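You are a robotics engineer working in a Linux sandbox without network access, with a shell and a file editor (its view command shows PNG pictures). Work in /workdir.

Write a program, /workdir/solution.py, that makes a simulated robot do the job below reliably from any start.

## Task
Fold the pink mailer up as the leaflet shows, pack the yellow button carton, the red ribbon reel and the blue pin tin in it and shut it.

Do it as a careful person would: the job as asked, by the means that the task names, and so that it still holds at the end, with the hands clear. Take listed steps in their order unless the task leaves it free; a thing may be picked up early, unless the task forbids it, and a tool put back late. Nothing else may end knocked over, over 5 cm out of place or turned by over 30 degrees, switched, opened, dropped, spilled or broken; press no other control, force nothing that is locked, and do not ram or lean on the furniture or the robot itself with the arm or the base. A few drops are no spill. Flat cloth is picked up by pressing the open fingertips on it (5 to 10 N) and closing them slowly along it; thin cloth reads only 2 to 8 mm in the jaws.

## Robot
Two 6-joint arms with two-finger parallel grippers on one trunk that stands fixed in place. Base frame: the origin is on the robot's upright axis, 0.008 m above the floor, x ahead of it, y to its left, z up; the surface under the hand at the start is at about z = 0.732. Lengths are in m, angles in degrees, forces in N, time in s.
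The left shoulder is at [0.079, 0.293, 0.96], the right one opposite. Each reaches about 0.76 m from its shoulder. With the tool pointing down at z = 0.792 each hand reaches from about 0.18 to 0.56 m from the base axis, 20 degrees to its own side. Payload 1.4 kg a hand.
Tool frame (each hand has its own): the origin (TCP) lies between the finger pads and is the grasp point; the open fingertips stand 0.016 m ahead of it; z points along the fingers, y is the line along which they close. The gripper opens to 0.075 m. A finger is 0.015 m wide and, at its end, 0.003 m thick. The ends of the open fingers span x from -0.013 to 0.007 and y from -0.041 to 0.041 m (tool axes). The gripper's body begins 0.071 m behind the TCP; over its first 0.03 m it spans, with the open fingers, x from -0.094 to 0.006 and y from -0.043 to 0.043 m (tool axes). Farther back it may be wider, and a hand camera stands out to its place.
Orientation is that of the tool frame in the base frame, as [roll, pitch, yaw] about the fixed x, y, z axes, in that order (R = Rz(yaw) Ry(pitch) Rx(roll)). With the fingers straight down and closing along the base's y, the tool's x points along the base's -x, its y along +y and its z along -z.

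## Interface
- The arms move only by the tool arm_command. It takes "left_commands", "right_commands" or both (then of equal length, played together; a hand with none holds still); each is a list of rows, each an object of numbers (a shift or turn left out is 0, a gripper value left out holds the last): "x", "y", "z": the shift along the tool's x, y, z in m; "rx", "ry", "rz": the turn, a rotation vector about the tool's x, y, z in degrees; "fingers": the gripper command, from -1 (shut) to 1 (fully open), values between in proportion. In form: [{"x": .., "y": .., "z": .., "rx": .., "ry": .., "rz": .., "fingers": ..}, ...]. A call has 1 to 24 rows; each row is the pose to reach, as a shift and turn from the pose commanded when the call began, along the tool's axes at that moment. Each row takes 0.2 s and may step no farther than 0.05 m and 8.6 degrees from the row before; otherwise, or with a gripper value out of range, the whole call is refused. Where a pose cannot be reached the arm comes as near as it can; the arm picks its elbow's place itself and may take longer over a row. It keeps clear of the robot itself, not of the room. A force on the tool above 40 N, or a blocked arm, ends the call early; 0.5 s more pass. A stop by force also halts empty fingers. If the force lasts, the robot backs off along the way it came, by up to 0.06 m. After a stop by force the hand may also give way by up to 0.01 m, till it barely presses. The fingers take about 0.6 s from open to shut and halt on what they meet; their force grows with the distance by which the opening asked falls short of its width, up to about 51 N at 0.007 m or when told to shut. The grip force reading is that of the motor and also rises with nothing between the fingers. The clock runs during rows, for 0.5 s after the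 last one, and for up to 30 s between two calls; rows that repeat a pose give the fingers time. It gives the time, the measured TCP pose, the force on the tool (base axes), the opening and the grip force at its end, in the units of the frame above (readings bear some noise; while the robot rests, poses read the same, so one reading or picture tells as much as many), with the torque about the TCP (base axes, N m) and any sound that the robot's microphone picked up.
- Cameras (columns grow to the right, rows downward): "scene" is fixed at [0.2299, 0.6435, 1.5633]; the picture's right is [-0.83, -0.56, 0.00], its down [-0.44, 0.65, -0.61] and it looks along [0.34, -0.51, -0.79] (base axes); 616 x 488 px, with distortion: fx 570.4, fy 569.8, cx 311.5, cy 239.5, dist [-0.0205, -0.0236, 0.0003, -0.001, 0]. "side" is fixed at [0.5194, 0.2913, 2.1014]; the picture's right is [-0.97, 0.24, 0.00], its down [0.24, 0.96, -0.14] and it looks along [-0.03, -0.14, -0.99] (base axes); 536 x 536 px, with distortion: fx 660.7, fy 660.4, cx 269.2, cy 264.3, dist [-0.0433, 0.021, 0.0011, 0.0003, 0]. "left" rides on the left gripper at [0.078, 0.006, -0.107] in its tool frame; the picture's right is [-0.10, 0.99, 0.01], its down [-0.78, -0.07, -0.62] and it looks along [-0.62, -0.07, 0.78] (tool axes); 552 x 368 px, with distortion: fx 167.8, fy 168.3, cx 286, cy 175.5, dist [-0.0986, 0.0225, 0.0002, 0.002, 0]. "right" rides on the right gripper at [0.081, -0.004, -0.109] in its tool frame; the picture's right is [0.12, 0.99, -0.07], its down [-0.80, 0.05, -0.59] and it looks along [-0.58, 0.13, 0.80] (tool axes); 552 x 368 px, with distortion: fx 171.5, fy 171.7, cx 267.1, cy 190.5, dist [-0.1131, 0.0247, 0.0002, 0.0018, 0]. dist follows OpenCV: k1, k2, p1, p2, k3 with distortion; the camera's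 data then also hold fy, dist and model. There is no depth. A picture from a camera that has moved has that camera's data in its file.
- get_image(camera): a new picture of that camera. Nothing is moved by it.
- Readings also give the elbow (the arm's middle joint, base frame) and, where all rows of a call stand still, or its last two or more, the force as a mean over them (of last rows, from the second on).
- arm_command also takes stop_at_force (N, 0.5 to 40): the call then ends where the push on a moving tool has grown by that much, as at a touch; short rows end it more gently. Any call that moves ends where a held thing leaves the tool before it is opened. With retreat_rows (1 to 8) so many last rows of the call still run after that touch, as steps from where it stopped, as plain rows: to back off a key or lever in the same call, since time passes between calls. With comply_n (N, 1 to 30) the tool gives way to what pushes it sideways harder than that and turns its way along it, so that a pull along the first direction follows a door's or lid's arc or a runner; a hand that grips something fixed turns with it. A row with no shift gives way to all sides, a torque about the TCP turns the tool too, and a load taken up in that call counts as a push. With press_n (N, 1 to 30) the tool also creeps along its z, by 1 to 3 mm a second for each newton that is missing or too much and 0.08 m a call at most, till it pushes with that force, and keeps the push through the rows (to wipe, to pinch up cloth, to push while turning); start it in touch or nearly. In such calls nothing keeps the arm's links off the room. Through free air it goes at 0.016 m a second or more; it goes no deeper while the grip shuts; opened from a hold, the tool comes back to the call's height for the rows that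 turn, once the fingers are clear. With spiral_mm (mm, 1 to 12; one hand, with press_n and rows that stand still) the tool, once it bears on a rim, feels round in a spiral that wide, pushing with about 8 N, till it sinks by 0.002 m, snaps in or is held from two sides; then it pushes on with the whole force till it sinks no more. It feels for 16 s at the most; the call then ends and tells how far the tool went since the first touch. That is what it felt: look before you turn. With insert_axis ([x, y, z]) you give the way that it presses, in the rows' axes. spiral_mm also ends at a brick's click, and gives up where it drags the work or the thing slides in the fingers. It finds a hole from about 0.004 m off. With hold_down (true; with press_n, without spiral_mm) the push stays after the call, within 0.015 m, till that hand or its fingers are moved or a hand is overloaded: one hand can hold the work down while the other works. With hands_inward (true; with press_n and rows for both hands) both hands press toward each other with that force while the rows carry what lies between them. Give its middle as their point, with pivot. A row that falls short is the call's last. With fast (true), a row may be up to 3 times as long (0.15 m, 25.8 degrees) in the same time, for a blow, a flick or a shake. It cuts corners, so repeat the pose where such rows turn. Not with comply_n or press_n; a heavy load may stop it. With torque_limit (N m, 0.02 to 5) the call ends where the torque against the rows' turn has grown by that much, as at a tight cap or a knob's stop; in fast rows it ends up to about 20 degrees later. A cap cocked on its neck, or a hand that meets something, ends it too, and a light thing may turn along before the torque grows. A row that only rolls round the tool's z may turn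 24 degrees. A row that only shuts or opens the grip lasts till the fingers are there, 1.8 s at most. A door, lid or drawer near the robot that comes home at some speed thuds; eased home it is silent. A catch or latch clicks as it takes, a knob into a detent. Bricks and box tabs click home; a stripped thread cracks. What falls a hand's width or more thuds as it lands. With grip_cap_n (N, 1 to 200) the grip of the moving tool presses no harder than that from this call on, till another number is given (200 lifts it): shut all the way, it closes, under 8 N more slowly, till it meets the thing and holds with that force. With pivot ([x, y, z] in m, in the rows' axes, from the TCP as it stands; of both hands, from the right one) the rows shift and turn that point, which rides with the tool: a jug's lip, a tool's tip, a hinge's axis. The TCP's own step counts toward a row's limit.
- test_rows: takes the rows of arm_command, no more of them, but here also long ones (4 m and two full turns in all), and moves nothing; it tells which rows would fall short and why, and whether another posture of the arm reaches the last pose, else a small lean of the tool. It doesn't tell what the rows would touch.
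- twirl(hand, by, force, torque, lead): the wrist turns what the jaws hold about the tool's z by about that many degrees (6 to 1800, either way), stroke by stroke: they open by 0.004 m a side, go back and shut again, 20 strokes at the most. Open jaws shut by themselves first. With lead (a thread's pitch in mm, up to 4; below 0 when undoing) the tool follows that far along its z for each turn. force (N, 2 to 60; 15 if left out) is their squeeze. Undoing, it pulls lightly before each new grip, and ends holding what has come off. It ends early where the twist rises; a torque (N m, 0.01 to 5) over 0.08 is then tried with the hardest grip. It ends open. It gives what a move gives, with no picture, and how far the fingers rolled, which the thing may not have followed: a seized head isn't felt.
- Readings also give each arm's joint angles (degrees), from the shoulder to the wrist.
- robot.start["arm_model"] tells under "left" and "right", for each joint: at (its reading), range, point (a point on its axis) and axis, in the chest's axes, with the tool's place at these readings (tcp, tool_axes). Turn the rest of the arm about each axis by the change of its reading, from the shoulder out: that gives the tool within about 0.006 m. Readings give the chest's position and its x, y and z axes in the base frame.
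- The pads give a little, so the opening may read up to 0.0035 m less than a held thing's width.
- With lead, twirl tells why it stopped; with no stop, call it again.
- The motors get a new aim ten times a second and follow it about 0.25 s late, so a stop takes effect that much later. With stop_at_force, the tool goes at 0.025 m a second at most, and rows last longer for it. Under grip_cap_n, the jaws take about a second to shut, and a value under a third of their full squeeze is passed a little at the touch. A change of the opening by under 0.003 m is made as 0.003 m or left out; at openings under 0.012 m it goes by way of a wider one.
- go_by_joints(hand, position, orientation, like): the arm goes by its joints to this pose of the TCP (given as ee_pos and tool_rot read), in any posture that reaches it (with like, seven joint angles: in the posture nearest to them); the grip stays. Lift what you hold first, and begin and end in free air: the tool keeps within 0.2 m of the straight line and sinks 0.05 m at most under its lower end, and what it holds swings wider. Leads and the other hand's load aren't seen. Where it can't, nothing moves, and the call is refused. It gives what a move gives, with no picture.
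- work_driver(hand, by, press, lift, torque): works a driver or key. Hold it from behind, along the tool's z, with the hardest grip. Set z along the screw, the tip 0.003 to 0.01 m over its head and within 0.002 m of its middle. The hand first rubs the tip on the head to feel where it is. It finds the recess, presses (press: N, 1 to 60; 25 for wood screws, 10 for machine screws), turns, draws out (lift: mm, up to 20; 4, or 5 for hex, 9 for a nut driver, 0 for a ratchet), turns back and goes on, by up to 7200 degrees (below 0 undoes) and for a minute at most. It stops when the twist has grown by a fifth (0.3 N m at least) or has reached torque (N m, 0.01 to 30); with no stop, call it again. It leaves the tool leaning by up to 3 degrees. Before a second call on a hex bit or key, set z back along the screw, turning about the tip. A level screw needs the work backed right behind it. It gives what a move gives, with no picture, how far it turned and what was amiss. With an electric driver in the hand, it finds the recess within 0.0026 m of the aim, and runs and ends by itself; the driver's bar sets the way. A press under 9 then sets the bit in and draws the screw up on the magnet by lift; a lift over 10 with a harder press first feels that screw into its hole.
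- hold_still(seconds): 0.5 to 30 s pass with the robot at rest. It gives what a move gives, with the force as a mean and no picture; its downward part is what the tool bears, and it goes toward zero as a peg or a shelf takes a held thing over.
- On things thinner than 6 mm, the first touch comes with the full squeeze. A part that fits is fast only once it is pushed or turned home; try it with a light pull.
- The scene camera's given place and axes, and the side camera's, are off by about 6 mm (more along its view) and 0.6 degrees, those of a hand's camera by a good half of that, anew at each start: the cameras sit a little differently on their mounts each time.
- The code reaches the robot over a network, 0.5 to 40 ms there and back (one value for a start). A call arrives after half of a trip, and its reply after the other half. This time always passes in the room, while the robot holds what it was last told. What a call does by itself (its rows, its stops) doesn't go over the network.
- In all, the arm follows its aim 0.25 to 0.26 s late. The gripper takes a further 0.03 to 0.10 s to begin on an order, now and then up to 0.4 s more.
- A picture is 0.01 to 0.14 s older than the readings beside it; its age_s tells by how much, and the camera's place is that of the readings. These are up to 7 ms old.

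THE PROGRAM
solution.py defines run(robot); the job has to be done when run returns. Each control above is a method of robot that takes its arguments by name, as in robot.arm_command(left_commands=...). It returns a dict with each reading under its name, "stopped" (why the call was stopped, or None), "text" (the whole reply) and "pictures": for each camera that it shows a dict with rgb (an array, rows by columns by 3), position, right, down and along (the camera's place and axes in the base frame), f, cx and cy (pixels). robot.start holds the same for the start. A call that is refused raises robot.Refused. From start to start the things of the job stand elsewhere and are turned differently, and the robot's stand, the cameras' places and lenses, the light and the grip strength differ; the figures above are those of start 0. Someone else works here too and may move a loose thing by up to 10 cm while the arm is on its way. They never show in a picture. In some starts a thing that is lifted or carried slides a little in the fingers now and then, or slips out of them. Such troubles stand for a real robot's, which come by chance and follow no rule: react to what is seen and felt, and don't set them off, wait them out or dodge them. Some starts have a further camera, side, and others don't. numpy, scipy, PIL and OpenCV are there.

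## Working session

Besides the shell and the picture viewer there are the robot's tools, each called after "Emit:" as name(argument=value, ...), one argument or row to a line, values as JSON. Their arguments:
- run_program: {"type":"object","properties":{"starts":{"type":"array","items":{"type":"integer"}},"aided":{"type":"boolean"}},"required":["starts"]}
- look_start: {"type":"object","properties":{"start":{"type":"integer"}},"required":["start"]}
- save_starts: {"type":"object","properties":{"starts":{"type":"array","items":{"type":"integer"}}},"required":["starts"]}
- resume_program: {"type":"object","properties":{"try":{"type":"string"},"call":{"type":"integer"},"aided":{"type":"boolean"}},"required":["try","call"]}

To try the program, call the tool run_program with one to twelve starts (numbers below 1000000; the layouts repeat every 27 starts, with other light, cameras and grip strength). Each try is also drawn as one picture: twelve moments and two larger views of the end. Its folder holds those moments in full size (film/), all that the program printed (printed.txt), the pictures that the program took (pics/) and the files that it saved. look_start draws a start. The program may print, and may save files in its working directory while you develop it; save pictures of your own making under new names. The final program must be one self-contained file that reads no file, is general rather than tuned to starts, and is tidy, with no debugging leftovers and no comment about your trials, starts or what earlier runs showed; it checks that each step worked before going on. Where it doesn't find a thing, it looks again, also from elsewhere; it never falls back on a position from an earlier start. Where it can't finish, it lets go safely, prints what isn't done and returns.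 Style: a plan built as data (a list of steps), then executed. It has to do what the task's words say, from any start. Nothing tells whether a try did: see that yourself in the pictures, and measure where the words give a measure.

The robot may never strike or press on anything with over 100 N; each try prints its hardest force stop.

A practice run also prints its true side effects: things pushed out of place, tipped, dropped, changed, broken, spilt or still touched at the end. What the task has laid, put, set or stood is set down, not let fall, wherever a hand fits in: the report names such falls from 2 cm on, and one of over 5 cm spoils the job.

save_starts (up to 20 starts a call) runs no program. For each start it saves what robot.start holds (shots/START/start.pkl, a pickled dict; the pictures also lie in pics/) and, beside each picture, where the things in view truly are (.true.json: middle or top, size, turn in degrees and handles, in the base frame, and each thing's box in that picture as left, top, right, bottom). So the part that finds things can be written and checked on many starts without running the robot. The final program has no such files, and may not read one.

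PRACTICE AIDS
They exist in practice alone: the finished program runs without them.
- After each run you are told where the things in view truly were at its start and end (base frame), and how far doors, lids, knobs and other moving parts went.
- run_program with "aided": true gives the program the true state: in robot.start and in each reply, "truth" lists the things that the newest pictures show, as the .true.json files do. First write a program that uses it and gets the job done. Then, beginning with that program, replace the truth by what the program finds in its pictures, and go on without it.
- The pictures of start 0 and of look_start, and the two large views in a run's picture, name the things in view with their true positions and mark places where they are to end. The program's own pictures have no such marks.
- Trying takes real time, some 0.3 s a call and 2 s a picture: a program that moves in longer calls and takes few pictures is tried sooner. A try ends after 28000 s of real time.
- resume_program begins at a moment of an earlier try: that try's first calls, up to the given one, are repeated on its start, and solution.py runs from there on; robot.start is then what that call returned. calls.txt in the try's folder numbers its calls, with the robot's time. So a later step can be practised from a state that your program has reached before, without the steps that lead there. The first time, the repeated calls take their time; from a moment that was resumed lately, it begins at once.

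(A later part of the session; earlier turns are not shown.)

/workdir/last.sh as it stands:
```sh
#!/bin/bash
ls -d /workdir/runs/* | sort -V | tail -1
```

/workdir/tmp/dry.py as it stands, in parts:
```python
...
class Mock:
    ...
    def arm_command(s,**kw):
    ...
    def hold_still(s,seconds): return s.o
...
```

```bash
cd /workdir && cat dev/ex.py dev/model.py dev/kin.py && cat solution.py
```

```text
import pickle, glob, os
from arm import *
np.set_printoptions(precision=1,suppress=True,linewidth=220)
SHORT={'front wall':'front','back wall':'back','lid':'lid','tuck flap':'tuck'}
for w,c in(('left','L'),('right','R')):
    SHORT.update({f'{w} front ear':'fear'+c,f'{w} back ear':'bear'+c,f'{w} outer wall':'outer'+c,f'{w} wall top':'top'+c,f'{w} inner wall':'inner'+c,f'{w} lid wing':'wing'+c})
DOWN=Rm([180,0,180])
class Ex(Rig):
    def setup(s,cal):
        for h,c in pickle.load(open(cal,'rb')).items(): s.arm[h].cal=c
        s.ang={}; s.moved=[]; s.take(s.robot.start); s.truth(s.robot.start)
    def truth(s,o=None,tag=''):
        o=o or s.last; seen={}
        for t in o.get('truth',[]):
            n=t['name'].replace('pink mailer ','')
            if n=='pink mailer': s.c=np.array(t['centre']); s.yaw=t['yaw']+90; s.tilt=t['tilt']; s.M=rot(Z,s.yaw)
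            elif 'now' in t: seen[SHORT.get(n,n)]=t['now']
        s.ang.update(seen)
        f=lambda v:','.join(f'{x:.0f}' for x in v)
        if tag is not None: s.log(tag,f"@{s.last['clock']} c",f(s.c*1000),f([s.yaw,s.tilt]),' '.join(f'{k}={v:.0f}' for k,v in sorted(seen.items()) if abs(v)>1),'|',*[f"{h[0]} {f(s.loc(a.tip()[0]))} e{f(s.loc(a.tip()[0])-s.loc(a.aim()[0]))} F{f(a.force@s.M)}" for h,a in s.arm.items() if h in s.moved])
    def play(s,tracks,**kw):
        s.moved=list(tracks); r=Rig.play(s,tracks,**kw)
        pickle.dump({k:v for k,v in s.__dict__.items() if k!='robot'},open('states.pkl','ab')); return r
    def loc(s,p): return (p-s.c)@s.M*1000
    def at(s,u,v,w): return s.c+s.M@np.array([u,v,w])/1000
    def ori(s,yaw=0,pu=0,pv=0):
        """yaw of the hand, then fingers leaning to point towards +u and +v"""
        return s.M@rot(X,pv)@rot(Y,-pu)@rot(Z,yaw)@DOWN
    def snap(s,tag='',cams=('scene',)):
        for c in cams: o=s.robot.get_image(camera=c); s.truth(o,tag if c==cams[0] else None); s.n=getattr(s,'n',0)+1; cv2.imwrite(f's{s.n:03d}_{tag}_{c}.png',o['pictures'][c]['rgb'][...,::-1])

def resume(robot,run):
    f=open(glob.glob(f'/workdir/runs/{run}*/states.pkl')[0],'rb'); S=[]
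    while True:
        try: S.append(pickle.load(f))
        except EOFError: break
    g=Ex.__new__(Ex); g.__dict__=min(S,key=lambda d:abs(d['last']['clock']-robot.start['clock'])); g.robot=robot
    g.log('resumed',g.last['clock'],robot.start['clock']); g.take(robot.start); g.truth(); return g
import numpy as np, cv2
from scipy.spatial.transform import Rotation as Rot
from kin import rot
HALF=0.0015
def mirror(pts): return [(u,-v) for u,v in pts]
def symmetric(pts): return pts+mirror(pts)[::-1]
# name: parent, hinge point, hinge axis, outline in mm (open at the hinge)
def die_cut():
    P={'base':(None,(0,0),(1,0),symmetric([(-59,93.3),(59,93.3)])),
       'front':('base',(-59,0),(0,1),symmetric([(-59,90),(-121.3,90),(-121.3,10.5),(-113.8,7.5),(-110.6,1)])),
       'back':('base',(59,0),(0,-1),symmetric([(59,90),(122.2,90)])),
       'lid':('back',(122.2,0),(0,-1),symmetric([(122.2,82),(236.8,82)])),
       'tuck':('lid',(236.8,0),(0,-1),symmetric([(236.8,77),(273,76.6),(282.5,73.3),(289.8,66.5),(293.2,57)]))}
    for n,s in(('L',1),('R',-1)):
        f=(lambda p:p) if s>0 else mirror
        P['fear'+n]=('front',(0,90*s),(s,0),f([(-62.5,90),(-62.5,139.5),(-66,143),(-103.6,143),(-117.7,118),(-119.3,90)]))
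        P['bear'+n]=('back',(0,90*s),(s,0),f([(62.5,90),(62.5,139.5),(66,143),(104.5,143),(118.5,118),(120.3,90)]))
        P['outer'+n]=('base',(0,93.3*s),(s,0),f([(-60.5,93.3),(-60.5,156.4),(60.5,156.4),(60.5,93.3)]))
        P['top'+n]=('outer'+n,(0,156.4*s),(s,0),f([(-56,156.4),(-56,163),(56,163),(56,156.4)]))
        P['inner'+n]=('top'+n,(0,163*s),(s,0),f([(-56,163),(-53.4,222.7),(53.4,222.7),(56,163)]))
        P['wing'+n]=('lid',(0,82*s),(s,0),f([(125,82),(127,92),(133.5,103.3),(147,118),(172.6,134.6),(211.6,134.6),(229.8,82)]))
    return {k:(p,np.array([*h,0])/1e3,np.array([*a,0.]),np.c_[np.array(o)/1e3,np.zeros(len(o))]) for k,(p,h,a,o) in P.items()}
PANELS=die_cut()
def panel_frames(angles):
    F={}
    for k,(par,h,a,_) in PANELS.items():
        if par is None: F[k]=(np.eye(3),np.zeros(3)); continue
        R,t=F[par]; Q=rot(a,angles.get(k,0.)); F[k]=(R@Q,t+R@(h-Q@h))
    return F
def inside(poly,pts):
    x,y=pts[...,0,None],pts[...,1,None]; a=poly[:,:2]; b=np.roll(a,-1,0)
    with np.errstate(divide='ignore',invalid='ignore'):
        c=((a[:,1]>y)!=(b[:,1]>y))&(x<(b[:,0]-a[:,0])*(y-a[:,1])/(b[:,1]-a[:,1])+a[:,0])
    return c.sum(-1)%2==1
def edge_samples(step=0.004):
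    out=[]
    for k,(_,_,_,o) in PANELS.items():
        for a,b in zip(o,np.roll(o,-1,0)):
            L=np.linalg.norm(b-a)
            if L<0.005: continue
            n=np.cross(b-a,[0,0,1])/L
            if inside(o,(a+b)/2+n*5e-4): n=-n
            m=max(1,int(L/step))
            for t in (np.arange(m)+.5)/m:
                p=a+t*(b-a); free=not any(inside(q[3],p+n*0.001) for q in PANELS.values())
                slit=free and any(inside(q[3],p+n*0.006) for q in PANELS.values())
                tab=k.startswith('inner') and abs(n[1])>.9 and 0.015<abs(p[0])<0.045
                if not tab: out.append((k,p,n,free,slit))
    return [np.array(c) for c in zip(*out)]
def project(cam,P):
    d=np.asarray(P,float)-cam['position']
    z=d@cam['along']; zz=np.maximum(z,1e-3); x=d@cam['right']/zz; y=d@cam['down']/zz
    k1,k2,p1,p2,k3=cam.get('dist',[0]*5)
    r=np.minimum(x*x+y*y,9); g=1+k1*r+k2*r*r+k3*r**3
    xd=x*g+2*p1*x*y+p2*(r+2*x*x); yd=y*g+p1*(r+2*y*y)+2*p2*x*y
    q=np.stack([cam['f']*xd+cam['cx'],cam.get('fy',cam['f'])*yd+cam['cy']],-1)
    return np.where(((z>0.01)&(r<9))[...,None],q,-1e3)
def moved(cam,R,p):
    c=dict(cam); c['position']=p; c['right'],c['down'],c['along']=R.T; return c
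def camR(cam):
    return Rot.from_matrix(np.stack([cam['right'],cam['down'],cam['along']],1)).as_matrix()
def sample(img,q):
    q=np.asarray(q,np.float32); s=q.shape[:-1]; q=q.reshape(-1,s[-1],2)
    return cv2.remap(img,q[...,0],q[...,1],cv2.INTER_LINEAR,borderMode=cv2.BORDER_REPLICATE).reshape(s+img.shape[2:])
import numpy as np
from scipy.spatial.transform import Rotation as Rot
def Rm(rpy): return Rot.from_euler('xyz',rpy,degrees=True).as_matrix()
def rpy(R): return Rot.from_matrix(R).as_euler('xyz',degrees=True).tolist()
def rot(axis,deg):
    a=np.asarray(axis,float); a=a/np.linalg.norm(a); t=np.radians(deg)
    K=np.array([[0,-a[2],a[1]],[a[2],0,-a[0]],[-a[1],a[0],0]])
    return np.eye(3)+np.sin(t)*K+(1-np.cos(t))*K@K
class Kin:
    def __init__(s,start,side):
        m=start['arm_model'][side]; ix=[0,1,3,4,5,6]
        C=np.array(start['chest axes']).T; c=np.array(start['chest position'])
        s.at=np.array(m['at'])[ix]; s.rng=np.array(m['range'])[ix]
        s.pt=np.array(m['point'])[ix]@C.T+c; s.ax=np.array(m['axis'])[ix]@C.T
        s.tcp=C@m['tcp']+c; s.R=Rm(start[side+'_tool_rot'])
    def fk(s,q,full=False):
        R=np.eye(3);t=np.zeros(3);pts=[];axs=[]
        for i in range(6):
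            pts.append(R@s.pt[i]+t);axs.append(R@s.ax[i])
            Q=rot(s.ax[i],q[i]-s.at[i]); t=t+R@(s.pt[i]-Q@s.pt[i]); R=R@Q
        p=R@s.tcp+t
        if full: return p,R@s.R,np.array(pts),np.array(axs)
        return p,R@s.R
    def ik(s,p,R,q=None,n=40):
        q=np.array(s.at if q is None else q,float)
        for _ in range(n):
            pp,RR,pts,axs=s.fk(q,True)
            e=np.r_[p-pp,0.2*Rot.from_matrix(R@RR.T).as_rotvec()]
            if np.linalg.norm(e)<2e-4: break
            J=np.r_[np.cross(axs,pp-pts).T,0.2*axs.T]
            d=np.degrees(np.linalg.solve(J.T@J+1e-4*np.eye(6),J.T@e)); d*=min(1,25/np.abs(d).max())
            q=np.clip(q+d,s.rng[:,0],s.rng[:,1])
        return q,np.linalg.norm(e)
import sys; sys.path[:0]=['/workdir/dev']
from ex import *
def run(robot):
    g=Ex(robot); g.setup('/workdir/tmp/cal7.pkl'); at,ori=g.at,g.ori
    L=ori(0,0,-8); gap=0.04; off=-L[:,1]*gap/2
    g.swing('left',at(0,240,50)+off,L,gap)
    R=ori(90,0,30)
    g.swing('right',at(0,-60,60),R,0.075)
    g.move('right',[(at(0,-60,10),R,None),(at(0,-60,-15),R,None)],0.05); g.truth(tag='hold')
    def end():
        g.truth(tag=None); R,t=panel_frames(g.ang)['innerL']; return (1000*(R@[0,.2227,0]+t))[1:]
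    def lift(lean,d,top,step=8,speed=.04):
        L=ori(0,0,-lean); off=-L[:,1]*gap/2
        g.move('left',[(at(0,234,15)+off,L,gap)])
        g.move('left',[(at(0,232,-6)+off,L,gap),(at(0,206,-6)+off,L,gap)],0.04)
        out=[]
        for z in range(step,top+1,step):
            g.move('left',[(at(0,222-d-z*z/190,z)+off,L,gap)],speed); e=end(); f=g.loc(g.arm['left'].tip()[0]-off)[1:]
            out.append('%.1f/%.1f'%tuple(f-e))
            if e[1]<z-8: g.log(lean,d,'lost',z,*out); return False
        g.log(lean,d,'ok',*out); return True
    for lean in (0,8,16,24):
        for d in (8,13,18):
            lift(lean,d,40); g.move('left',[(at(0,240,40)+off,L,gap)])
    g.truth(tag='after')
    for d in (12,8,16,10,14):
        if lift(8,d,72): break
        g.move('left',[(at(0,240,70)+off,L,gap)])
    for v,z in [(176,80),(165,90),(150,100),(160,115),(230,115)]:
        g.move('left',[(at(0,v,z)+off,L,gap)],0.03); g.truth(tag=f'{v} {z}')
    for i in range(2): g.take(robot.hold_still(seconds=10)); g.truth(tag='wait')
    g.move('left',[(at(0,240,110),L,0)],0.05)
```

View /workdir/start0/pics/000_scene.png

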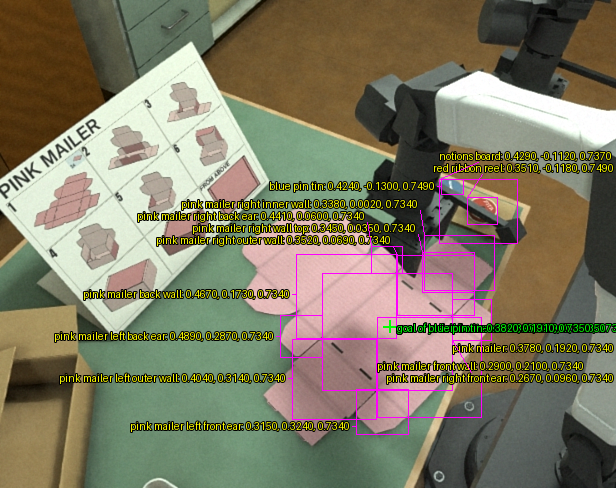

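View /workdir/start0/pics/000_side.png

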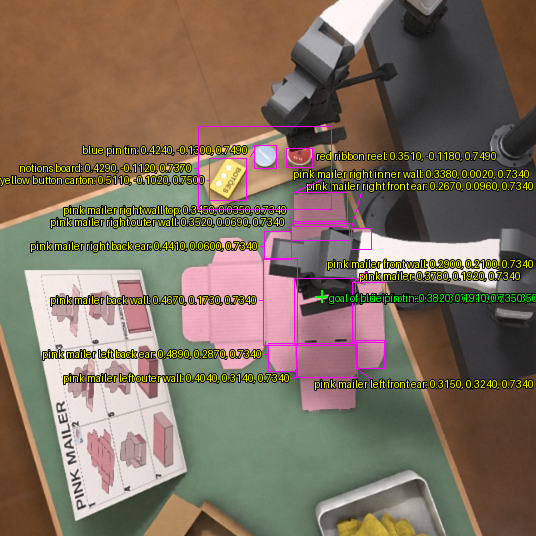

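View /workdir/start0/pics/000_left.png

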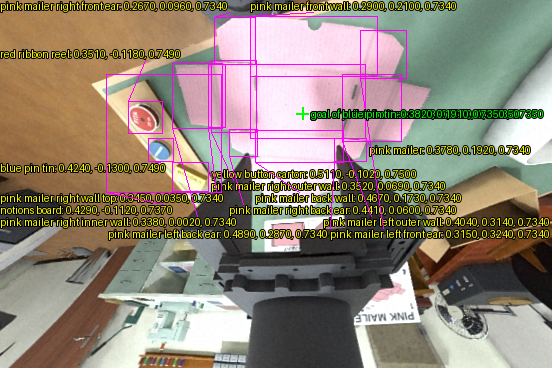

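```bash
cd /workdir && ls runs runs/012_start7 && cat runs/012_start7/calls.txt | cut -c1-200 && cat runs/012_start7/log.txt | cut -c1-220 && cat shots/7/*scene*.true.json | head -c 5000
```

```text
runs:
003_start0
004_start0
005_start11
005_start7
006_start7
007_start7
008_start7
009_start7
010_start7
011_start7
012_start7
013_start7
014_start7
015_start7

runs/012_start7:
calls.txt
film
film.png
log.txt
pics
printed.txt
solution.py
1 3.0 s arm_command
2 5.3 s arm_command
3 7.4 s arm_command
4 10.1 s arm_command
5 12.9 s arm_command
6 13.8 s arm_command
7 14.7 s arm_command
8 15.6 s arm_command
9 18.4 s arm_command
10 21.1 s arm_command
11 22.0 s arm_command
12 22.9 s arm_command
13 23.7 s arm_command
14 24.4 s arm_command
15 25.1 s arm_command
16 25.9 s arm_command
17 26.6 s arm_command
18 27.5 s arm_command
19 28.8 s arm_command
 c 348,94,741 11,0  |
hold c 348,94,741 11,0  | r 1,-59,3 e1,1,18 F-2,-5,12
x0 c 348,94,741 11,0  | l -1,231,-3 e-1,18,3 F-2,8,14
  10 c 348,94,741 11,0 innerL=1 topL=1 | l -1,222,9 e-1,10,-1 F-0,1,-2
       end [222.6   3.9]
  20 c 348,94,741 11,0 innerL=1 topL=1 | l 2,215,20 e2,5,-0 F-0,1,-1
       end [222.6   3.9]
rear c 348,94,741 11,0  | l -2,210,-1 e-2,16,2 F-4,6,7
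  10 c 348,94,741 11,0 innerL=1 outerL=4 topL=2 | l -3,201,10 e-3,7,-3 F0,3,-3
       end [222.2  11.3]
  20 c 348,94,741 11,0 innerL=3 outerL=6 topL=4 | l -3,199,20 e-3,7,-3 F1,2,-2
       end [220.7  21.3]
  28 c 348,94,741 11,0 innerL=4 outerL=9 topL=5 | l -3,197,29 e-3,7,-2 F0,2,-2
       end [218.8  29.9]
  36 c 348,94,741 11,0 innerL=7 outerL=10 topL=7 | l -2,194,37 e-2,7,-2 F0,4,-2
       end [216.2  37.5]
  44 c 348,94,741 11,0 innerL=9 outerL=12 topL=9 | l -2,191,46 e-2,7,-1 F1,2,-2
       end [212.5  46.4]
  52 c 348,94,741 11,0 innerL=10 outerL=14 topL=11 | l -3,187,53 e-3,7,-2 F-1,3,-2
       end [208.9  53.4]
  60 c 348,94,741 11,0 innerL=12 outerL=18 topL=12 | l -3,182,61 e-3,7,-1 F-0,2,-0
       end [203.9  61.8]
160 60 c 348,95,741 11,0 innerL=36 outerL=2 topL=44 | l -2,164,61 e-2,5,1 F-4,4,2
135 45 c 348,95,741 11,0 innerL=58 topL=31 | l -2,157,57 e-2,22,12 F-2,7,15cat: 'shots/7/*scene*.true.json': No such file or directory
```

```bash
cd /workdir && cat > solution.py <<'EOF'
import sys; sys.path[:0]=['/workdir/dev']
from ex import *
def run(robot):
    def show(o,tag):
        print(tag,o['clock'],{t['name'].replace('pink mailer ',''):t['now'] for t in o.get('truth',[]) if 'now' in t and abs(t['now'])>0.5},file=open('log.txt','a'))
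    show(robot.start,'start')
    print([t for t in robot.start['truth']][:16],file=open('log2.txt','a'))
    R=Rm(robot.start['left_tool_rot'])
    rows=[dict(zip('xyz',(R.T@np.array([0,0.1,0.05])*t).tolist())) for t in np.linspace(.1,1,10)]
    show(robot.arm_command(left_commands=rows),'rel')
    for s in (1,3,10,20): show(robot.hold_still(seconds=s),'wait')
EOF
ls shots/7 shots/7/*
```

```text
shots/7/start.pkl

shots/7:
pics
start.pkl

shots/7/pics:
000_left.json
000_left.png
000_left.true.json
000_right.json
000_right.png
000_right.true.json
000_scene.json
000_scene.png
000_scene.true.json
000_side.json
000_side.png
000_side.true.json
```

Emit:
resume_program(
  try="012_start7",
  call=19,
  aided=true,
)

```text
start 7: the program ran to its end; ended at 67 s after 5 calls; force stops 0; side effects: notions mailer is still touched; notions mailer left inner is still touched; picture: runs/016_start7/film.png
truly, at the start (base frame, m): pink mailer middle [0.348, 0.094, 0.741], turned -79.0 degrees; yellow button carton middle [0.457, -0.227, 0.757], turned 136.0 degrees; pink mailer inside top [0.352, 0.095, 0.742], turned -79.0 degrees; red ribbon reel middle [0.307, -0.225, 0.758], turned 7.0 degrees; blue pin tin middle [0.376, -0.238, 0.756], turned 52.0 degrees; pink mailer front wall middle [0.259, 0.077, 0.741], turned to 0.0 degrees (shut 90.0, open 0.0); pink mailer right front ear middle [0.283, -0.037, 0.741], turned to -0.0 degrees (shut 90.0, open 0.0); notions board middle [0.373, -0.232, 0.744], turned -87.0 degrees; pink mailer right outer wall middle [0.372, -0.028, 0.741], turned to -0.0 degrees (shut 90.0, open 0.0); pink mailer right wall top middle [0.379, -0.063, 0.741], turned to 0.0 degrees (shut 90.0, open 0.0); pink mailer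 right inner wall middle [0.385, -0.096, 0.741], turned to 0.0 degrees (shut 90.0, open 0.0); pink mailer left front ear middle [0.237, 0.191, 0.741], turned to -0.0 degrees (shut 90.0, open 0.0); pink mailer back wall middle [0.437, 0.112, 0.741], turned to -0.0 degrees (shut 90.0, open 0.0); pink mailer left outer wall middle [0.323, 0.217, 0.741], turned to -0.0 degrees (shut 90.0, open 0.0); pink mailer right back ear middle [0.458, -0.002, 0.741], turned to 0.0 degrees (shut 90.0, open 0.0); pink mailer left wall top middle [0.316, 0.251, 0.741], turned to 0.0 degrees (shut 90.0, open 0.0)
truly, at the end (base frame, m): pink mailer middle [0.356, 0.138, 0.745], turned -79.0 degrees; yellow button carton middle [0.457, -0.227, 0.757], turned 136.0 degrees; pink mailer inside top [0.36, 0.139, 0.746], turned -79.0 degrees; red ribbon reel middle [0.307, -0.225, 0.758], turned 7.0 degrees; blue pin tin middle [0.376, -0.238, 0.756], turned 52.0 degrees; pink mailer left inner wall middle [0.325, 0.304, 0.793], turned to 38.3 degrees (shut 90.0, open 0.0); pink mailer right outer wall middle [0.38, 0.015, 0.741], turned to 2.4 degrees (shut 90.0, open 0.0); pink mailer left wall top middle [0.327, 0.293, 0.762], turned to 25.9 degrees (shut 90.0, open 0.0); pink mailer right wall top middle [0.386, -0.019, 0.741], turned to 0.0 degrees (shut 90.0, open 0.0); pink mailer right front ear middle [0.29, 0.007, 0.741], turned to 2.2 degrees (shut 90.0, open 0.0); pink mailer left outer wall middle [0.333, 0.26, 0.754], turned to 7.5 degrees (shut 90.0, open 0.0); pink mailer right back ear middle [0.466, 0.04, 0.741], turned to 2.2 degrees (shut 90.0, open 0.0); pink mailer right inner wall middle [0.393, -0.053, 0.741], turned to 0.0 degrees (shut 90.0, open 0.0); pink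 mailer front wall middle [0.268, 0.121, 0.745], turned to 0.0 degrees (shut 90.0, open 0.0); pink mailer back wall middle [0.446, 0.155, 0.745], turned to 0.1 degrees (shut 90.0, open 0.0); pink mailer left front ear middle [0.247, 0.235, 0.75], turned to 0.0 degrees (shut 90.0, open 0.0)
truly, parts that move: pink mailer front wall turns from 90 (shut) to 0 (open) degrees: 0 at the start, 0 to 0 on the way, 0 at the end; pink mailer right front ear turns from 90 (shut) to 0 (open) degrees: -0 at the start, -0 to 2.2 on the way, 2.2 at the end; pink mailer right outer wall turns from 90 (shut) to 0 (open) degrees: -0 at the start, -0 to 2.4 on the way, 2.4 at the end; pink mailer right wall top turns from 90 (shut) to 0 (open) degrees: 0 at the start, 0 to 0 on the way, 0 at the end; pink mailer right inner wall turns from 90 (shut) to 0 (open) degrees: 0 at the start, 0 to 0 on the way, 0 at the end; pink mailer left front ear turns from 90 (shut) to 0 (open) degrees: -0 at the start, -0 to -0 on the way, 0 at the end; pink mailer back wall turns from 90 (shut) to 0 (open) degrees: -0 at the start, -0 to 0.1 on the way, 0.1 at the end; pink mailer left outer wall turns from 90 (shut) to 0 (open) degrees: -0 at the start, -0.1 to 17.5 on the way, 7.5 at the end
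```

```bash
cd /workdir && cat runs/016_start7/log.txt; head -c 1800 runs/016_start7/log2.txt
```

```text
start 28.8 {'left inner wall': 58.3, 'left wall top': 31.1}
rel 31.4 {'left inner wall': 38.6, 'right outer wall': 2.3, 'left wall top': 25.9, 'right front ear': 2.2, 'left outer wall': 7.5, 'right back ear': 2.1}
wait 32.9 {'left inner wall': 38.5, 'right outer wall': 2.3, 'left wall top': 25.9, 'right front ear': 2.2, 'left outer wall': 7.5, 'right back ear': 2.2}
wait 36.4 {'left inner wall': 38.4, 'right outer wall': 2.4, 'left wall top': 25.9, 'right front ear': 2.2, 'left outer wall': 7.5, 'right back ear': 2.2}
wait 46.9 {'left inner wall': 38.3, 'right outer wall': 2.4, 'left wall top': 25.9, 'right front ear': 2.2, 'left outer wall': 7.5, 'right back ear': 2.2}
wait 67.4 {'left inner wall': 38.3, 'right outer wall': 2.4, 'left wall top': 25.9, 'right front ear': 2.2, 'left outer wall': 7.5, 'right back ear': 2.2}
[{'name': 'pink mailer', 'centre': [0.348, 0.095, 0.741], 'size': [0.186, 0.118, 0.003], 'yaw': -79.0, 'tilt': 0, 'foot_top_z': [0.739, 0.743]}, {'name': 'yellow button carton', 'centre': [0.457, -0.227, 0.757], 'size': [0.075, 0.047, 0.016], 'yaw': 136.0, 'tilt': 0, 'foot_top_z': [0.749, 0.765]}, {'name': 'pink mailer inside', 'top': [0.352, 0.095, 0.742], 'size': [0.142, 0.091], 'yaw': -79.0}, {'name': 'red ribbon reel', 'centre': [0.307, -0.225, 0.758], 'size': [0.05, 0.05, 0.018], 'yaw': 7.0, 'tilt': 0, 'foot_top_z': [0.749, 0.767]}, {'name': 'blue pin tin', 'centre': [0.376, -0.238, 0.756], 'size': [0.046, 0.046, 0.015], 'yaw': 52.0, 'tilt': 0, 'foot_top_z': [0.749, 0.764]}, {'name': 'pink mailer left inner wall', 'centre': [0.316, 0.254, 0.775], 'handles': [[0.316, 0.254, 0.799]], 'moves': 'turns', 'axis': [0.98, 0.19, 0.0], 'pivot': [0.316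, 0.254, 0.744], 'now': 58.3, 'shut_open': [90.0, 0.0]}, {'name': 'pink mailer right outer wall', 'centre': [0.372, -0.028, 0.741], 'moves': 'turns', 'axis': [-0.98, -0.19, 0.0], 'pivot': [0.366, 0.003, 0.741], 'now': 0.0, 'shut_open': [90.0, 0.0]}, {'name': 'pink mailer left wall top', 'centre': [0.317, 0.251, 0.743], 'moves': 'turns', 'axis': [0.98, 0.19, 0.0], 'pivot': [0.317, 0.248, 0.741], 'now': 31.1, 'shut_open': [90.0, 0.0]}, {'name': 'pink mailer left outer wall', 'centre': [0.323, 0.217, 0.741], 'moves': 'turns', 'axis': [0.98, 0.19, 0.0], 'pivot': [0.33, 0.186, 0.741], 'now': -0.1, 'shut_open': [90.0, 0.0]}, {'name': 'pink mailer right wall top', 'centre': [0.379, -0.062, 0.741], 'moves': 'turns', 'axis': [-0.98, -0.19, 0.0], 'pivot': [0.378, -0.059, 0.741], 'now': -0.0, 'shut_open': [90.0, 0.0]}, {'name': 'pink mailer right back ear', 'centre': [0.458, -0.002, 0.741], 'handles': [[0.458, -0.023, 0.741]], 'moves': 'tu
```

View /workdir/runs/016_start7/film.png

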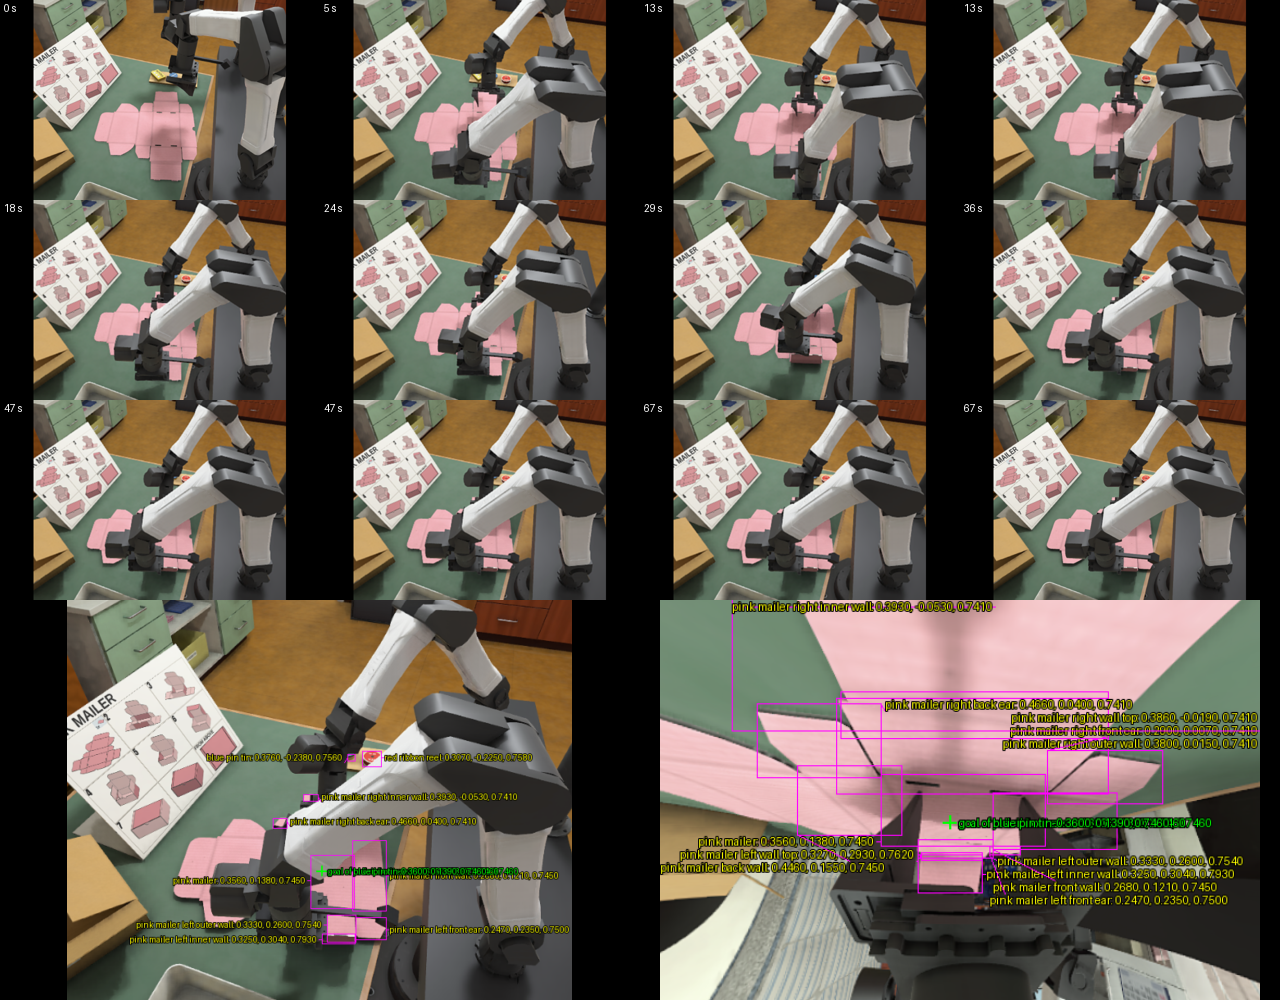

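```bash
cd /workdir && cat > solution.py <<'EOF'
import sys; sys.path[:0]=['/workdir/dev']
from ex import *
def run(robot):
    def show(o,tag):
        print(tag,o['clock'],o['left_ee_pos'],{t['name'].replace('pink mailer ',''):t['now'] for t in o.get('truth',[]) if 'now' in t and abs(t['now'])>0.5},file=open('log.txt','a'))
    show(robot.start,'start')
    R=Rm(robot.start['left_tool_rot'])
    for d in ([-.004,.02,.012],[0,0.004,.01],[0,0,.01],[0,0,.04]):
        rows=[dict(zip('xyz',(R.T@np.array(d)*t).tolist())) for t in np.linspace(.2,1,5)]
        show(robot.arm_command(left_commands=rows),'rel')
    for s in (1,3,10,20): show(robot.hold_still(seconds=s),'wait')
EOF
```

```text
(no output)
```

Emit:
resume_program(
  try="012_start7",
  call=19,
  aided=true,
)

```text
start 7: the program ran to its end; ended at 71 s after 8 calls; force stops 0; side effects: notions mailer is still touched; notions mailer left inner is still touched; picture: runs/017_start7/film.png
truly, at the start (base frame, m): pink mailer middle [0.348, 0.094, 0.741], turned -79.0 degrees; yellow button carton middle [0.457, -0.227, 0.757], turned 136.0 degrees; pink mailer inside top [0.352, 0.095, 0.742], turned -79.0 degrees; red ribbon reel middle [0.307, -0.225, 0.758], turned 7.0 degrees; blue pin tin middle [0.376, -0.238, 0.756], turned 52.0 degrees; pink mailer front wall middle [0.259, 0.077, 0.741], turned to 0.0 degrees (shut 90.0, open 0.0); pink mailer right front ear middle [0.283, -0.037, 0.741], turned to -0.0 degrees (shut 90.0, open 0.0); notions board middle [0.373, -0.232, 0.744], turned -87.0 degrees; pink mailer right outer wall middle [0.372, -0.028, 0.741], turned to -0.0 degrees (shut 90.0, open 0.0); pink mailer right wall top middle [0.379, -0.063, 0.741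], turned to 0.0 degrees (shut 90.0, open 0.0); pink mailer right inner wall middle [0.385, -0.096, 0.741], turned to 0.0 degrees (shut 90.0, open 0.0); pink mailer left front ear middle [0.237, 0.191, 0.741], turned to -0.0 degrees (shut 90.0, open 0.0); pink mailer back wall middle [0.437, 0.112, 0.741], turned to -0.0 degrees (shut 90.0, open 0.0); pink mailer left outer wall middle [0.323, 0.217, 0.741], turned to -0.0 degrees (shut 90.0, open 0.0); pink mailer right back ear middle [0.458, -0.002, 0.741], turned to 0.0 degrees (shut 90.0, open 0.0); pink mailer left wall top middle [0.316, 0.251, 0.741], turned to 0.0 degrees (shut 90.0, open 0.0)
truly, at the end (base frame, m): pink mailer middle [0.348, 0.098, 0.745], turned -79.0 degrees; yellow button carton middle [0.457, -0.227, 0.757], turned 136.0 degrees; pink mailer inside top [0.352, 0.099, 0.747], turned -79.0 degrees; red ribbon reel middle [0.307, -0.225, 0.758], turned 7.0 degrees; blue pin tin middle [0.376, -0.238, 0.756], turned 52.0 degrees; pink mailer left inner wall middle [0.317, 0.251, 0.817], turned to 29.2 degrees (shut 90.0, open 0.0); pink mailer right outer wall middle [0.372, -0.025, 0.741], turned to 2.6 degrees (shut 90.0, open 0.0); pink mailer left wall top middle [0.319, 0.245, 0.784], turned to 23.1 degrees (shut 90.0, open 0.0); pink mailer right wall top middle [0.379, -0.059, 0.741], turned to -0.0 degrees (shut 90.0, open 0.0); pink mailer left outer wall middle [0.324, 0.216, 0.765], turned to 27.6 degrees (shut 90.0, open 0.0); pink mailer right back ear middle [0.458, 0.001, 0.741], turned to 2.4 degrees (shut 90.0, open 0.0); pink mailer right front ear middle [0.283, -0.033, 0.741], turned to 2.4 degrees (shut 90.0, open 0.0); pink mailer back wall middle [0.437, 0.116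, 0.745], turned to 0.0 degrees (shut 90.0, open 0.0); pink mailer front wall middle [0.259, 0.08, 0.745], turned to 0.0 degrees (shut 90.0, open 0.0); pink mailer right inner wall middle [0.385, -0.092, 0.741], turned to -0.0 degrees (shut 90.0, open 0.0); pink mailer left front ear middle [0.238, 0.194, 0.75], turned to 0.0 degrees (shut 90.0, open 0.0)
truly, parts that move: pink mailer front wall turns from 90 (shut) to 0 (open) degrees: 0 at the start, 0 to 0 on the way, 0 at the end; pink mailer right front ear turns from 90 (shut) to 0 (open) degrees: -0 at the start, -0 to 2.4 on the way, 2.4 at the end; pink mailer right outer wall turns from 90 (shut) to 0 (open) degrees: -0 at the start, -0 to 2.6 on the way, 2.6 at the end; pink mailer right wall top turns from 90 (shut) to 0 (open) degrees: 0 at the start, 0 to 0 on the way, -0 at the end; pink mailer right inner wall turns from 90 (shut) to 0 (open) degrees: 0 at the start, 0 to 0 on the way, -0 at the end; pink mailer left front ear turns from 90 (shut) to 0 (open) degrees: -0 at the start, -0 to -0 on the way, 0 at the end; pink mailer back wall turns from 90 (shut) to 0 (open) degrees: -0 at the start, -0 to -0 on the way, 0 at the end; pink mailer left outer wall turns from 90 (shut) to 0 (open) degrees: -0 at the start, -0.1 to 27.6 on the way, 27.6 at the end
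```

```bash
cd /workdir && cat $(./last.sh)/log.txt
```

```text
start 28.8 [0.3152, 0.2531, 0.8154] {'left inner wall': 58.3, 'left wall top': 31.1}
rel 30.4 [0.3145, 0.2589, 0.8154] {'left inner wall': 56.0, 'left wall top': 30.3}
rel 31.9 [0.315, 0.2605, 0.8157] {'left inner wall': 52.8, 'left wall top': 32.2}
rel 33.4 [0.3141, 0.2609, 0.8202] {'left inner wall': 48.0, 'left wall top': 32.6, 'left outer wall': 3.7}
rel 35.0 [0.314, 0.2566, 0.8553] {'left inner wall': 30.0, 'right outer wall': 2.2, 'left wall top': 23.2, 'left outer wall': 26.9, 'right back ear': 2.1, 'right front ear': 2.1}
wait 36.5 [0.3141, 0.2567, 0.856] {'left inner wall': 29.5, 'right outer wall': 2.2, 'left wall top': 23.2, 'left outer wall': 27.3, 'right back ear': 2.1, 'right front ear': 2.1}
wait 40.0 [0.3142, 0.2567, 0.8564] {'left inner wall': 29.3, 'right outer wall': 2.4, 'left wall top': 23.2, 'left outer wall': 27.4, 'right back ear': 2.2, 'right front ear': 2.2}
wait 50.6 [0.3145, 0.2568, 0.8573] {'left inner wall': 29.3, 'right outer wall': 2.5, 'left wall top': 23.2, 'left outer wall': 27.4, 'right back ear': 2.4, 'right front ear': 2.4}
wait 71.1 [0.3146, 0.257, 0.8576] {'left inner wall': 29.2, 'right outer wall': 2.6, 'left wall top': 23.1, 'left outer wall': 27.6, 'right back ear': 2.4, 'right front ear': 2.4}
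```

```bash
cd /workdir && cat > solution.py <<'EOF'
import sys; sys.path[:0]=['/workdir/dev']
from ex import *
def run(robot):
    def show(o,tag):
        print(tag,o['clock'],o['left_ee_pos'],o['left_wrist_force'],{t['name'].replace('pink mailer ',''):t['now'] for t in o.get('truth',[]) if 'now' in t and abs(t['now'])>0.5},file=open('log.txt','a'))
    show(robot.start,'start')
    R=Rm(robot.start['left_tool_rot'])
    for d in ([-.004,.02,.012],[0,0.004,.02],[0,0.01,.02],[0,0.01,.02],[0,0.0,.04],[0,0,.04]):
        rows=[dict(zip('xyz',(R.T@np.array(d)*t).tolist()),fingers=1) for t in np.linspace(.2,1,5)]
        show(robot.arm_command(left_commands=rows),'rel')
    for s in (1,3,10,20): show(robot.hold_still(seconds=s),'wait')
EOF
```

```text
(no output)
```

Emit:
resume_program(
  try="012_start7",
  call=19,
  aided=true,
)

```text
start 7: the program ran to its end; ended at 74 s after 10 calls; force stops 0; side effects: notions mailer is still touched; picture: runs/018_start7/film.png
truly, at the start (base frame, m): pink mailer middle [0.348, 0.094, 0.741], turned -79.0 degrees; yellow button carton middle [0.457, -0.227, 0.757], turned 136.0 degrees; pink mailer inside top [0.352, 0.095, 0.742], turned -79.0 degrees; red ribbon reel middle [0.307, -0.225, 0.758], turned 7.0 degrees; blue pin tin middle [0.376, -0.238, 0.756], turned 52.0 degrees; pink mailer front wall middle [0.259, 0.077, 0.741], turned to 0.0 degrees (shut 90.0, open 0.0); pink mailer right front ear middle [0.283, -0.037, 0.741], turned to -0.0 degrees (shut 90.0, open 0.0); notions board middle [0.373, -0.232, 0.744], turned -87.0 degrees; pink mailer right outer wall middle [0.372, -0.028, 0.741], turned to -0.0 degrees (shut 90.0, open 0.0); pink mailer right wall top middle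 [0.379, -0.063, 0.741], turned to 0.0 degrees (shut 90.0, open 0.0); pink mailer right inner wall middle [0.385, -0.096, 0.741], turned to 0.0 degrees (shut 90.0, open 0.0); pink mailer left front ear middle [0.237, 0.191, 0.741], turned to -0.0 degrees (shut 90.0, open 0.0); pink mailer back wall middle [0.437, 0.112, 0.741], turned to -0.0 degrees (shut 90.0, open 0.0); pink mailer left outer wall middle [0.323, 0.217, 0.741], turned to -0.0 degrees (shut 90.0, open 0.0); pink mailer right back ear middle [0.458, -0.002, 0.741], turned to 0.0 degrees (shut 90.0, open 0.0); pink mailer left wall top middle [0.316, 0.251, 0.741], turned to 0.0 degrees (shut 90.0, open 0.0)
truly, at the end (base frame, m): pink mailer middle [0.348, 0.095, 0.741], turned -79.0 degrees; yellow button carton middle [0.457, -0.227, 0.757], turned 136.0 degrees; pink mailer inside top [0.352, 0.096, 0.742], turned -79.0 degrees; red ribbon reel middle [0.307, -0.225, 0.758], turned 7.0 degrees; blue pin tin middle [0.376, -0.238, 0.756], turned 52.0 degrees; pink mailer right outer wall middle [0.372, -0.028, 0.741], turned to 0.0 degrees (shut 90.0, open 0.0); pink mailer right wall top middle [0.379, -0.062, 0.741], turned to -0.0 degrees (shut 90.0, open 0.0); pink mailer right back ear middle [0.458, -0.002, 0.741], turned to 0.0 degrees (shut 90.0, open 0.0); pink mailer right front ear middle [0.283, -0.036, 0.741], turned to 0.0 degrees (shut 90.0, open 0.0); pink mailer back wall middle [0.437, 0.112, 0.741], turned to -0.0 degrees (shut 90.0, open 0.0); pink mailer front wall middle [0.259, 0.077, 0.741], turned to 0.0 degrees (shut 90.0, open 0.0); pink mailer right inner wall middle [0.385, -0.096, 0.741], turned to -0.0 degrees (shut 90.0, open 0.0); pink mailer left inner wall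 middle [0.312, 0.274, 0.771], turned to 25.8 degrees (shut 90.0, open 0.0); pink mailer right lid wing middle [0.545, 0.026, 0.741], turned to 0.0 degrees (shut 90.0, open 0.0); pink mailer lid middle [0.524, 0.13, 0.741], turned to 0.0 degrees (shut 90.0, open 0.0); pink mailer left wall top middle [0.317, 0.251, 0.746], turned to 20.3 degrees (shut 90.0, open 0.0)
truly, parts that move: pink mailer front wall turns from 90 (shut) to 0 (open) degrees: 0 at the start, 0 to 0 on the way, 0 at the end; pink mailer right front ear turns from 90 (shut) to 0 (open) degrees: -0 at the start, -0 to -0 on the way, 0 at the end; pink mailer right outer wall turns from 90 (shut) to 0 (open) degrees: -0 at the start, -0 to -0 on the way, 0 at the end; pink mailer right wall top turns from 90 (shut) to 0 (open) degrees: 0 at the start, 0 to 0 on the way, -0 at the end; pink mailer right inner wall turns from 90 (shut) to 0 (open) degrees: 0 at the start, 0 to 0 on the way, -0 at the end; pink mailer left front ear turns from 90 (shut) to 0 (open) degrees: -0 at the start, -0 to -0 on the way, 0 at the end; pink mailer back wall turns from 90 (shut) to 0 (open) degrees: -0 at the start, -0 to -0 on the way, -0 at the end; pink mailer left outer wall turns from 90 (shut) to 0 (open) degrees: -0 at the start, -0.1 to 5.4 on the way, 3.3 at the end
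```

```bash
cd /workdir && cat $(./last.sh)/log.txt
```

```text
start 28.8 [0.3152, 0.2531, 0.8154] [-3.4, 7.1, 15.1] {'left inner wall': 58.3, 'left wall top': 31.1}
rel 30.4 [0.3256, 0.2524, 0.8041] [3.6, -1.2, -0.9] {'left inner wall': 30.0, 'left wall top': 23.9, 'left outer wall': 5.4}
rel 31.9 [0.3192, 0.2578, 0.8198] [0.5, -0.6, -2.8] {'left inner wall': 25.8, 'left wall top': 20.3, 'left outer wall': 3.3}
rel 33.4 [0.3171, 0.2688, 0.8381] [0.5, -1.1, -1.5] {'left inner wall': 25.8, 'left wall top': 20.3, 'left outer wall': 3.3}
rel 34.9 [0.3167, 0.2802, 0.8569] [-0.6, -0.5, -1.3] {'left inner wall': 25.8, 'left wall top': 20.3, 'left outer wall': 3.3}
rel 36.4 [0.318, 0.2838, 0.8974] [0.2, -0.1, -1.9] {'left inner wall': 25.8, 'left wall top': 20.3, 'left outer wall': 3.3}
rel 38.0 [0.3174, 0.2865, 0.9365] [0.0, -0.1, -1.6] {'left inner wall': 25.8, 'left wall top': 20.3}
wait 39.5 [0.3156, 0.2863, 0.9369] [-0.6, -1.3, -1.7] {'left inner wall': 25.8, 'left wall top': 20.3}
wait 43.0 [0.3156, 0.2863, 0.9369] [1.0, 0.0, -2.4] {'left inner wall': 25.8, 'left wall top': 20.3}
wait 53.5 [0.3156, 0.2863, 0.9369] [-0.2, -0.8, -2.4] {'left inner wall': 25.8, 'left wall top': 20.3}
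wait 74.0 [0.3156, 0.2863, 0.9369] [0.5, -1.2, -2.2] {'left inner wall': 25.8, 'left wall top': 20.3}
```

```bash
cd /workdir && cut -c1-220 runs/015_start7/log.txt; cut -c1-200 runs/014_start7/log.txt | head -40; pip list 2>/dev/null | head -40; which gcc g++ cc
```

```text
 @0.0 c 348,94,741 11,0  |
hold @7.4 c 348,94,741 11,0  | r 0,-59,3 e0,1,18 F0,-4,11
0 8 lost 16 -1.3/6.2 -2.7/14.9
0 13 lost 8 -6.8/7.5
0 18 lost 8 -15.2/6.6
8 8 ok -2.3/-3.0 -2.7/-2.6 -2.1/-2.5 -2.4/-2.5 -2.6/-1.9
8 13 ok -4.2/-3.4 -3.9/-3.1 -3.1/-2.9 -3.3/-2.7 -3.4/-2.6
8 18 ok -3.0/-3.5 -3.3/-3.3 -3.4/-3.2 -3.4/-3.4 -3.3/-3.0
16 8 lost 24 -2.2/-2.0 -2.8/-1.8 -11.1/20.7
16 13 ok -4.4/-4.2 -3.9/-4.0 -3.5/-3.5 -3.6/-3.5 -3.5/-3.6
16 18 ok -3.5/-3.4 -3.7/-2.7 -3.7/-3.0 -3.9/-2.7 -3.8/-2.3
24 8 ok -2.6/-3.4 -3.0/-3.3 -2.9/-2.8 -2.5/-2.8 -2.9/-3.1
24 13 ok -3.5/-2.7 -3.4/-2.4 -3.4/-1.9 -3.7/-1.9 -3.4/-1.8
24 18 lost 32 -4.2/-2.8 -4.2/-2.8 -4.5/-2.2 -21.1/29.3
after @96.9 c 348,98,741 11,0  | l -1,219,41 e-1,-2,-1 F0,-0,-2
8 12 lost 8 -5.3/5.8
8 8 lost 8 -1.9/4.9
8 16 lost 48 -3.4/-2.7 -3.6/-2.9 -3.5/-2.6 -4.3/-2.6 -4.3/-2.4 -21.8/44.0
8 10 lost 16 -4.2/4.2 -5.0/10.6
8 14 lost 16 -5.8/5.0 -6.7/12.5
176 80 @132.7 c 348,99,741 11,0  | l -1,160,81 e-0,4,-2 F-3,1,0
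165 90 @133.8 c 348,99,741 11,0  | l -0,150,89 e-0,5,-3 F-0,0,-2
150 100 @135.1 c 348,99,741 11,0  | l 0,134,100 e0,4,-3 F-0,1,-2
160 115 @136.5 c 348,99,741 11,0  | l -1,145,115 e-1,5,-3 F0,0,-2
230 115 @139.4 c 348,99,741 11,0  | l -2,212,115 e-2,2,-3 F2,-1,-1
wait @149.9 c 348,99,741 11,0  | l -2,212,115 e-2,2,-3 F3,-0,0
wait @160.4 c 348,99,741 11,0  | l -2,212,115 e-2,2,-3 F3,-1,-0
 @0.0 c 348,94,741 11,0  |
hold @7.2 c 348,94,741 11,0  | r 1,-59,3 e1,1,18 F0,-4,10
in @10.1 c 348,94,741 11,0  | l -1,200,-1 e-1,14,1 F-3,6,6
rise @11.9 c 348,94,741 11,0 outerL=2 | l -2,200,6 e-2,10,-2 F-1,2,-2
up @15.0 c 348,94,741 11,0  | l -1,169,71 e-1,0,-2 F-0,0,-2
180 80 @15.9 c 348,94,741 11,0  | l 0,160,82 e0,0,-1 F0,1,-2
168 90 @16.9 c 348,94,741 11,0  | l -0,148,92 e-0,-0,-1 F0,1,-2
152 100 @17.8 c 348,94,741 11,0  | l 1,133,102 e1,0,-1 F0,1,-1
160 110 @18.7 c 348,95,741 11,0  | l 0,139,112 e0,0,-1 F0,-1,-2
230 110 @20.8 c 348,95,741 11,0  | l -3,210,112 e-3,-1,-1 F4,-1,-1
wait @31.3 c 348,95,741 11,0  | l -3,210,112 e-3,-1,-1 F3,-1,-0
wait @41.9 c 348,95,741 11,0  | l -3,210,112 e-3,-1,-1 F2,-1,1
away @43.0 c 348,95,741 11,0  | l -6,239,109 e-6,-1,-1 F-0,-0,1
under @46.1 c 348,95,741 11,0  | l -2,141,27 e-2,1,-3 F2,0,-1
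v 120 @47.2 c 348,95,741 11,0  | l -4,120,37 e-4,0,-3 F2,1,-1
v 110 @48.0 c 348,95,741 11,0  | l -5,110,37 e-5,0,-3 F2,1,-2
v 97 @48.9 c 348,95,741 11,0  | l -6,98,37 e-6,1,-3 F2,1,-1
v 110 @49.8 c 348,95,741 11,0  | l -6,112,36 e-6,2,-4 F1,-1,-1
v 125 @50.7 c 348,95,741 11,0  | l -1,126,38 e-1,1,-2 F-3,-2,-1
v 150 @51.9 c 348,95,741 11,0  | l 1,150,40 e1,0,0 F-2,-0,0
v 180 @53.0 c 348,95,741 11,0  | l 0,181,40 e0,1,-0 F-3,-0,1
v 97 @55.3 c 348,95,741 11,0  | l -6,98,38 e-6,1,-2 F3,1,-1
v 75 @56.5 c 348,95,741 11,0  | l 2,75,41 e2,-0,1 F-2,1,2
v 97 @57.7 c 348,95,741 11,0  | l -3,98,38 e-3,1,-2 F2,-0,-1
v 125 @58.8 c 348,95,741 11,0  | l -1,126,40 e-1,1,-0 F-1,-1,-1
v 150 @59.9 c 348,95,741 11,0  | l 2,149,41 e2,-1,1 F-3,-1,1
wait @75.4 c 348,96,741 11,0  | l 2,149,41 e2,-0,1 F-2,-1,1
wait @91.0 c 348,96,741 11,0  | l 2,149,41 e2,-0,1 F-2,-1,1which: no gcc in (/usr/local/sbin:/usr/local/bin:/usr/sbin:/usr/bin:/sbin:/bin)
which: no g++ in (/usr/local/sbin:/usr/local/bin:/usr/sbin:/usr/bin:/sbin:/bin)
which: no cc in (/usr/local/sbin:/usr/local/bin:/usr/sbin:/usr/bin:/sbin:/bin)
```

```bash
cd /workdir && python3 - <<'EOF'
import cv2,numpy as np
ims=[]
for s,(x,y) in zip((3,9,14,20),[(0,0)]*4):
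    ims.append(cv2.resize(cv2.imread(f'shots/{s}/pics/000_scene.png'),(616,488)))
cv2.imwrite('tmp/a.png',np.vstack([np.hstack(ims[:2]),np.hstack(ims[2:])]))
EOF
```

```text
(no output)
```

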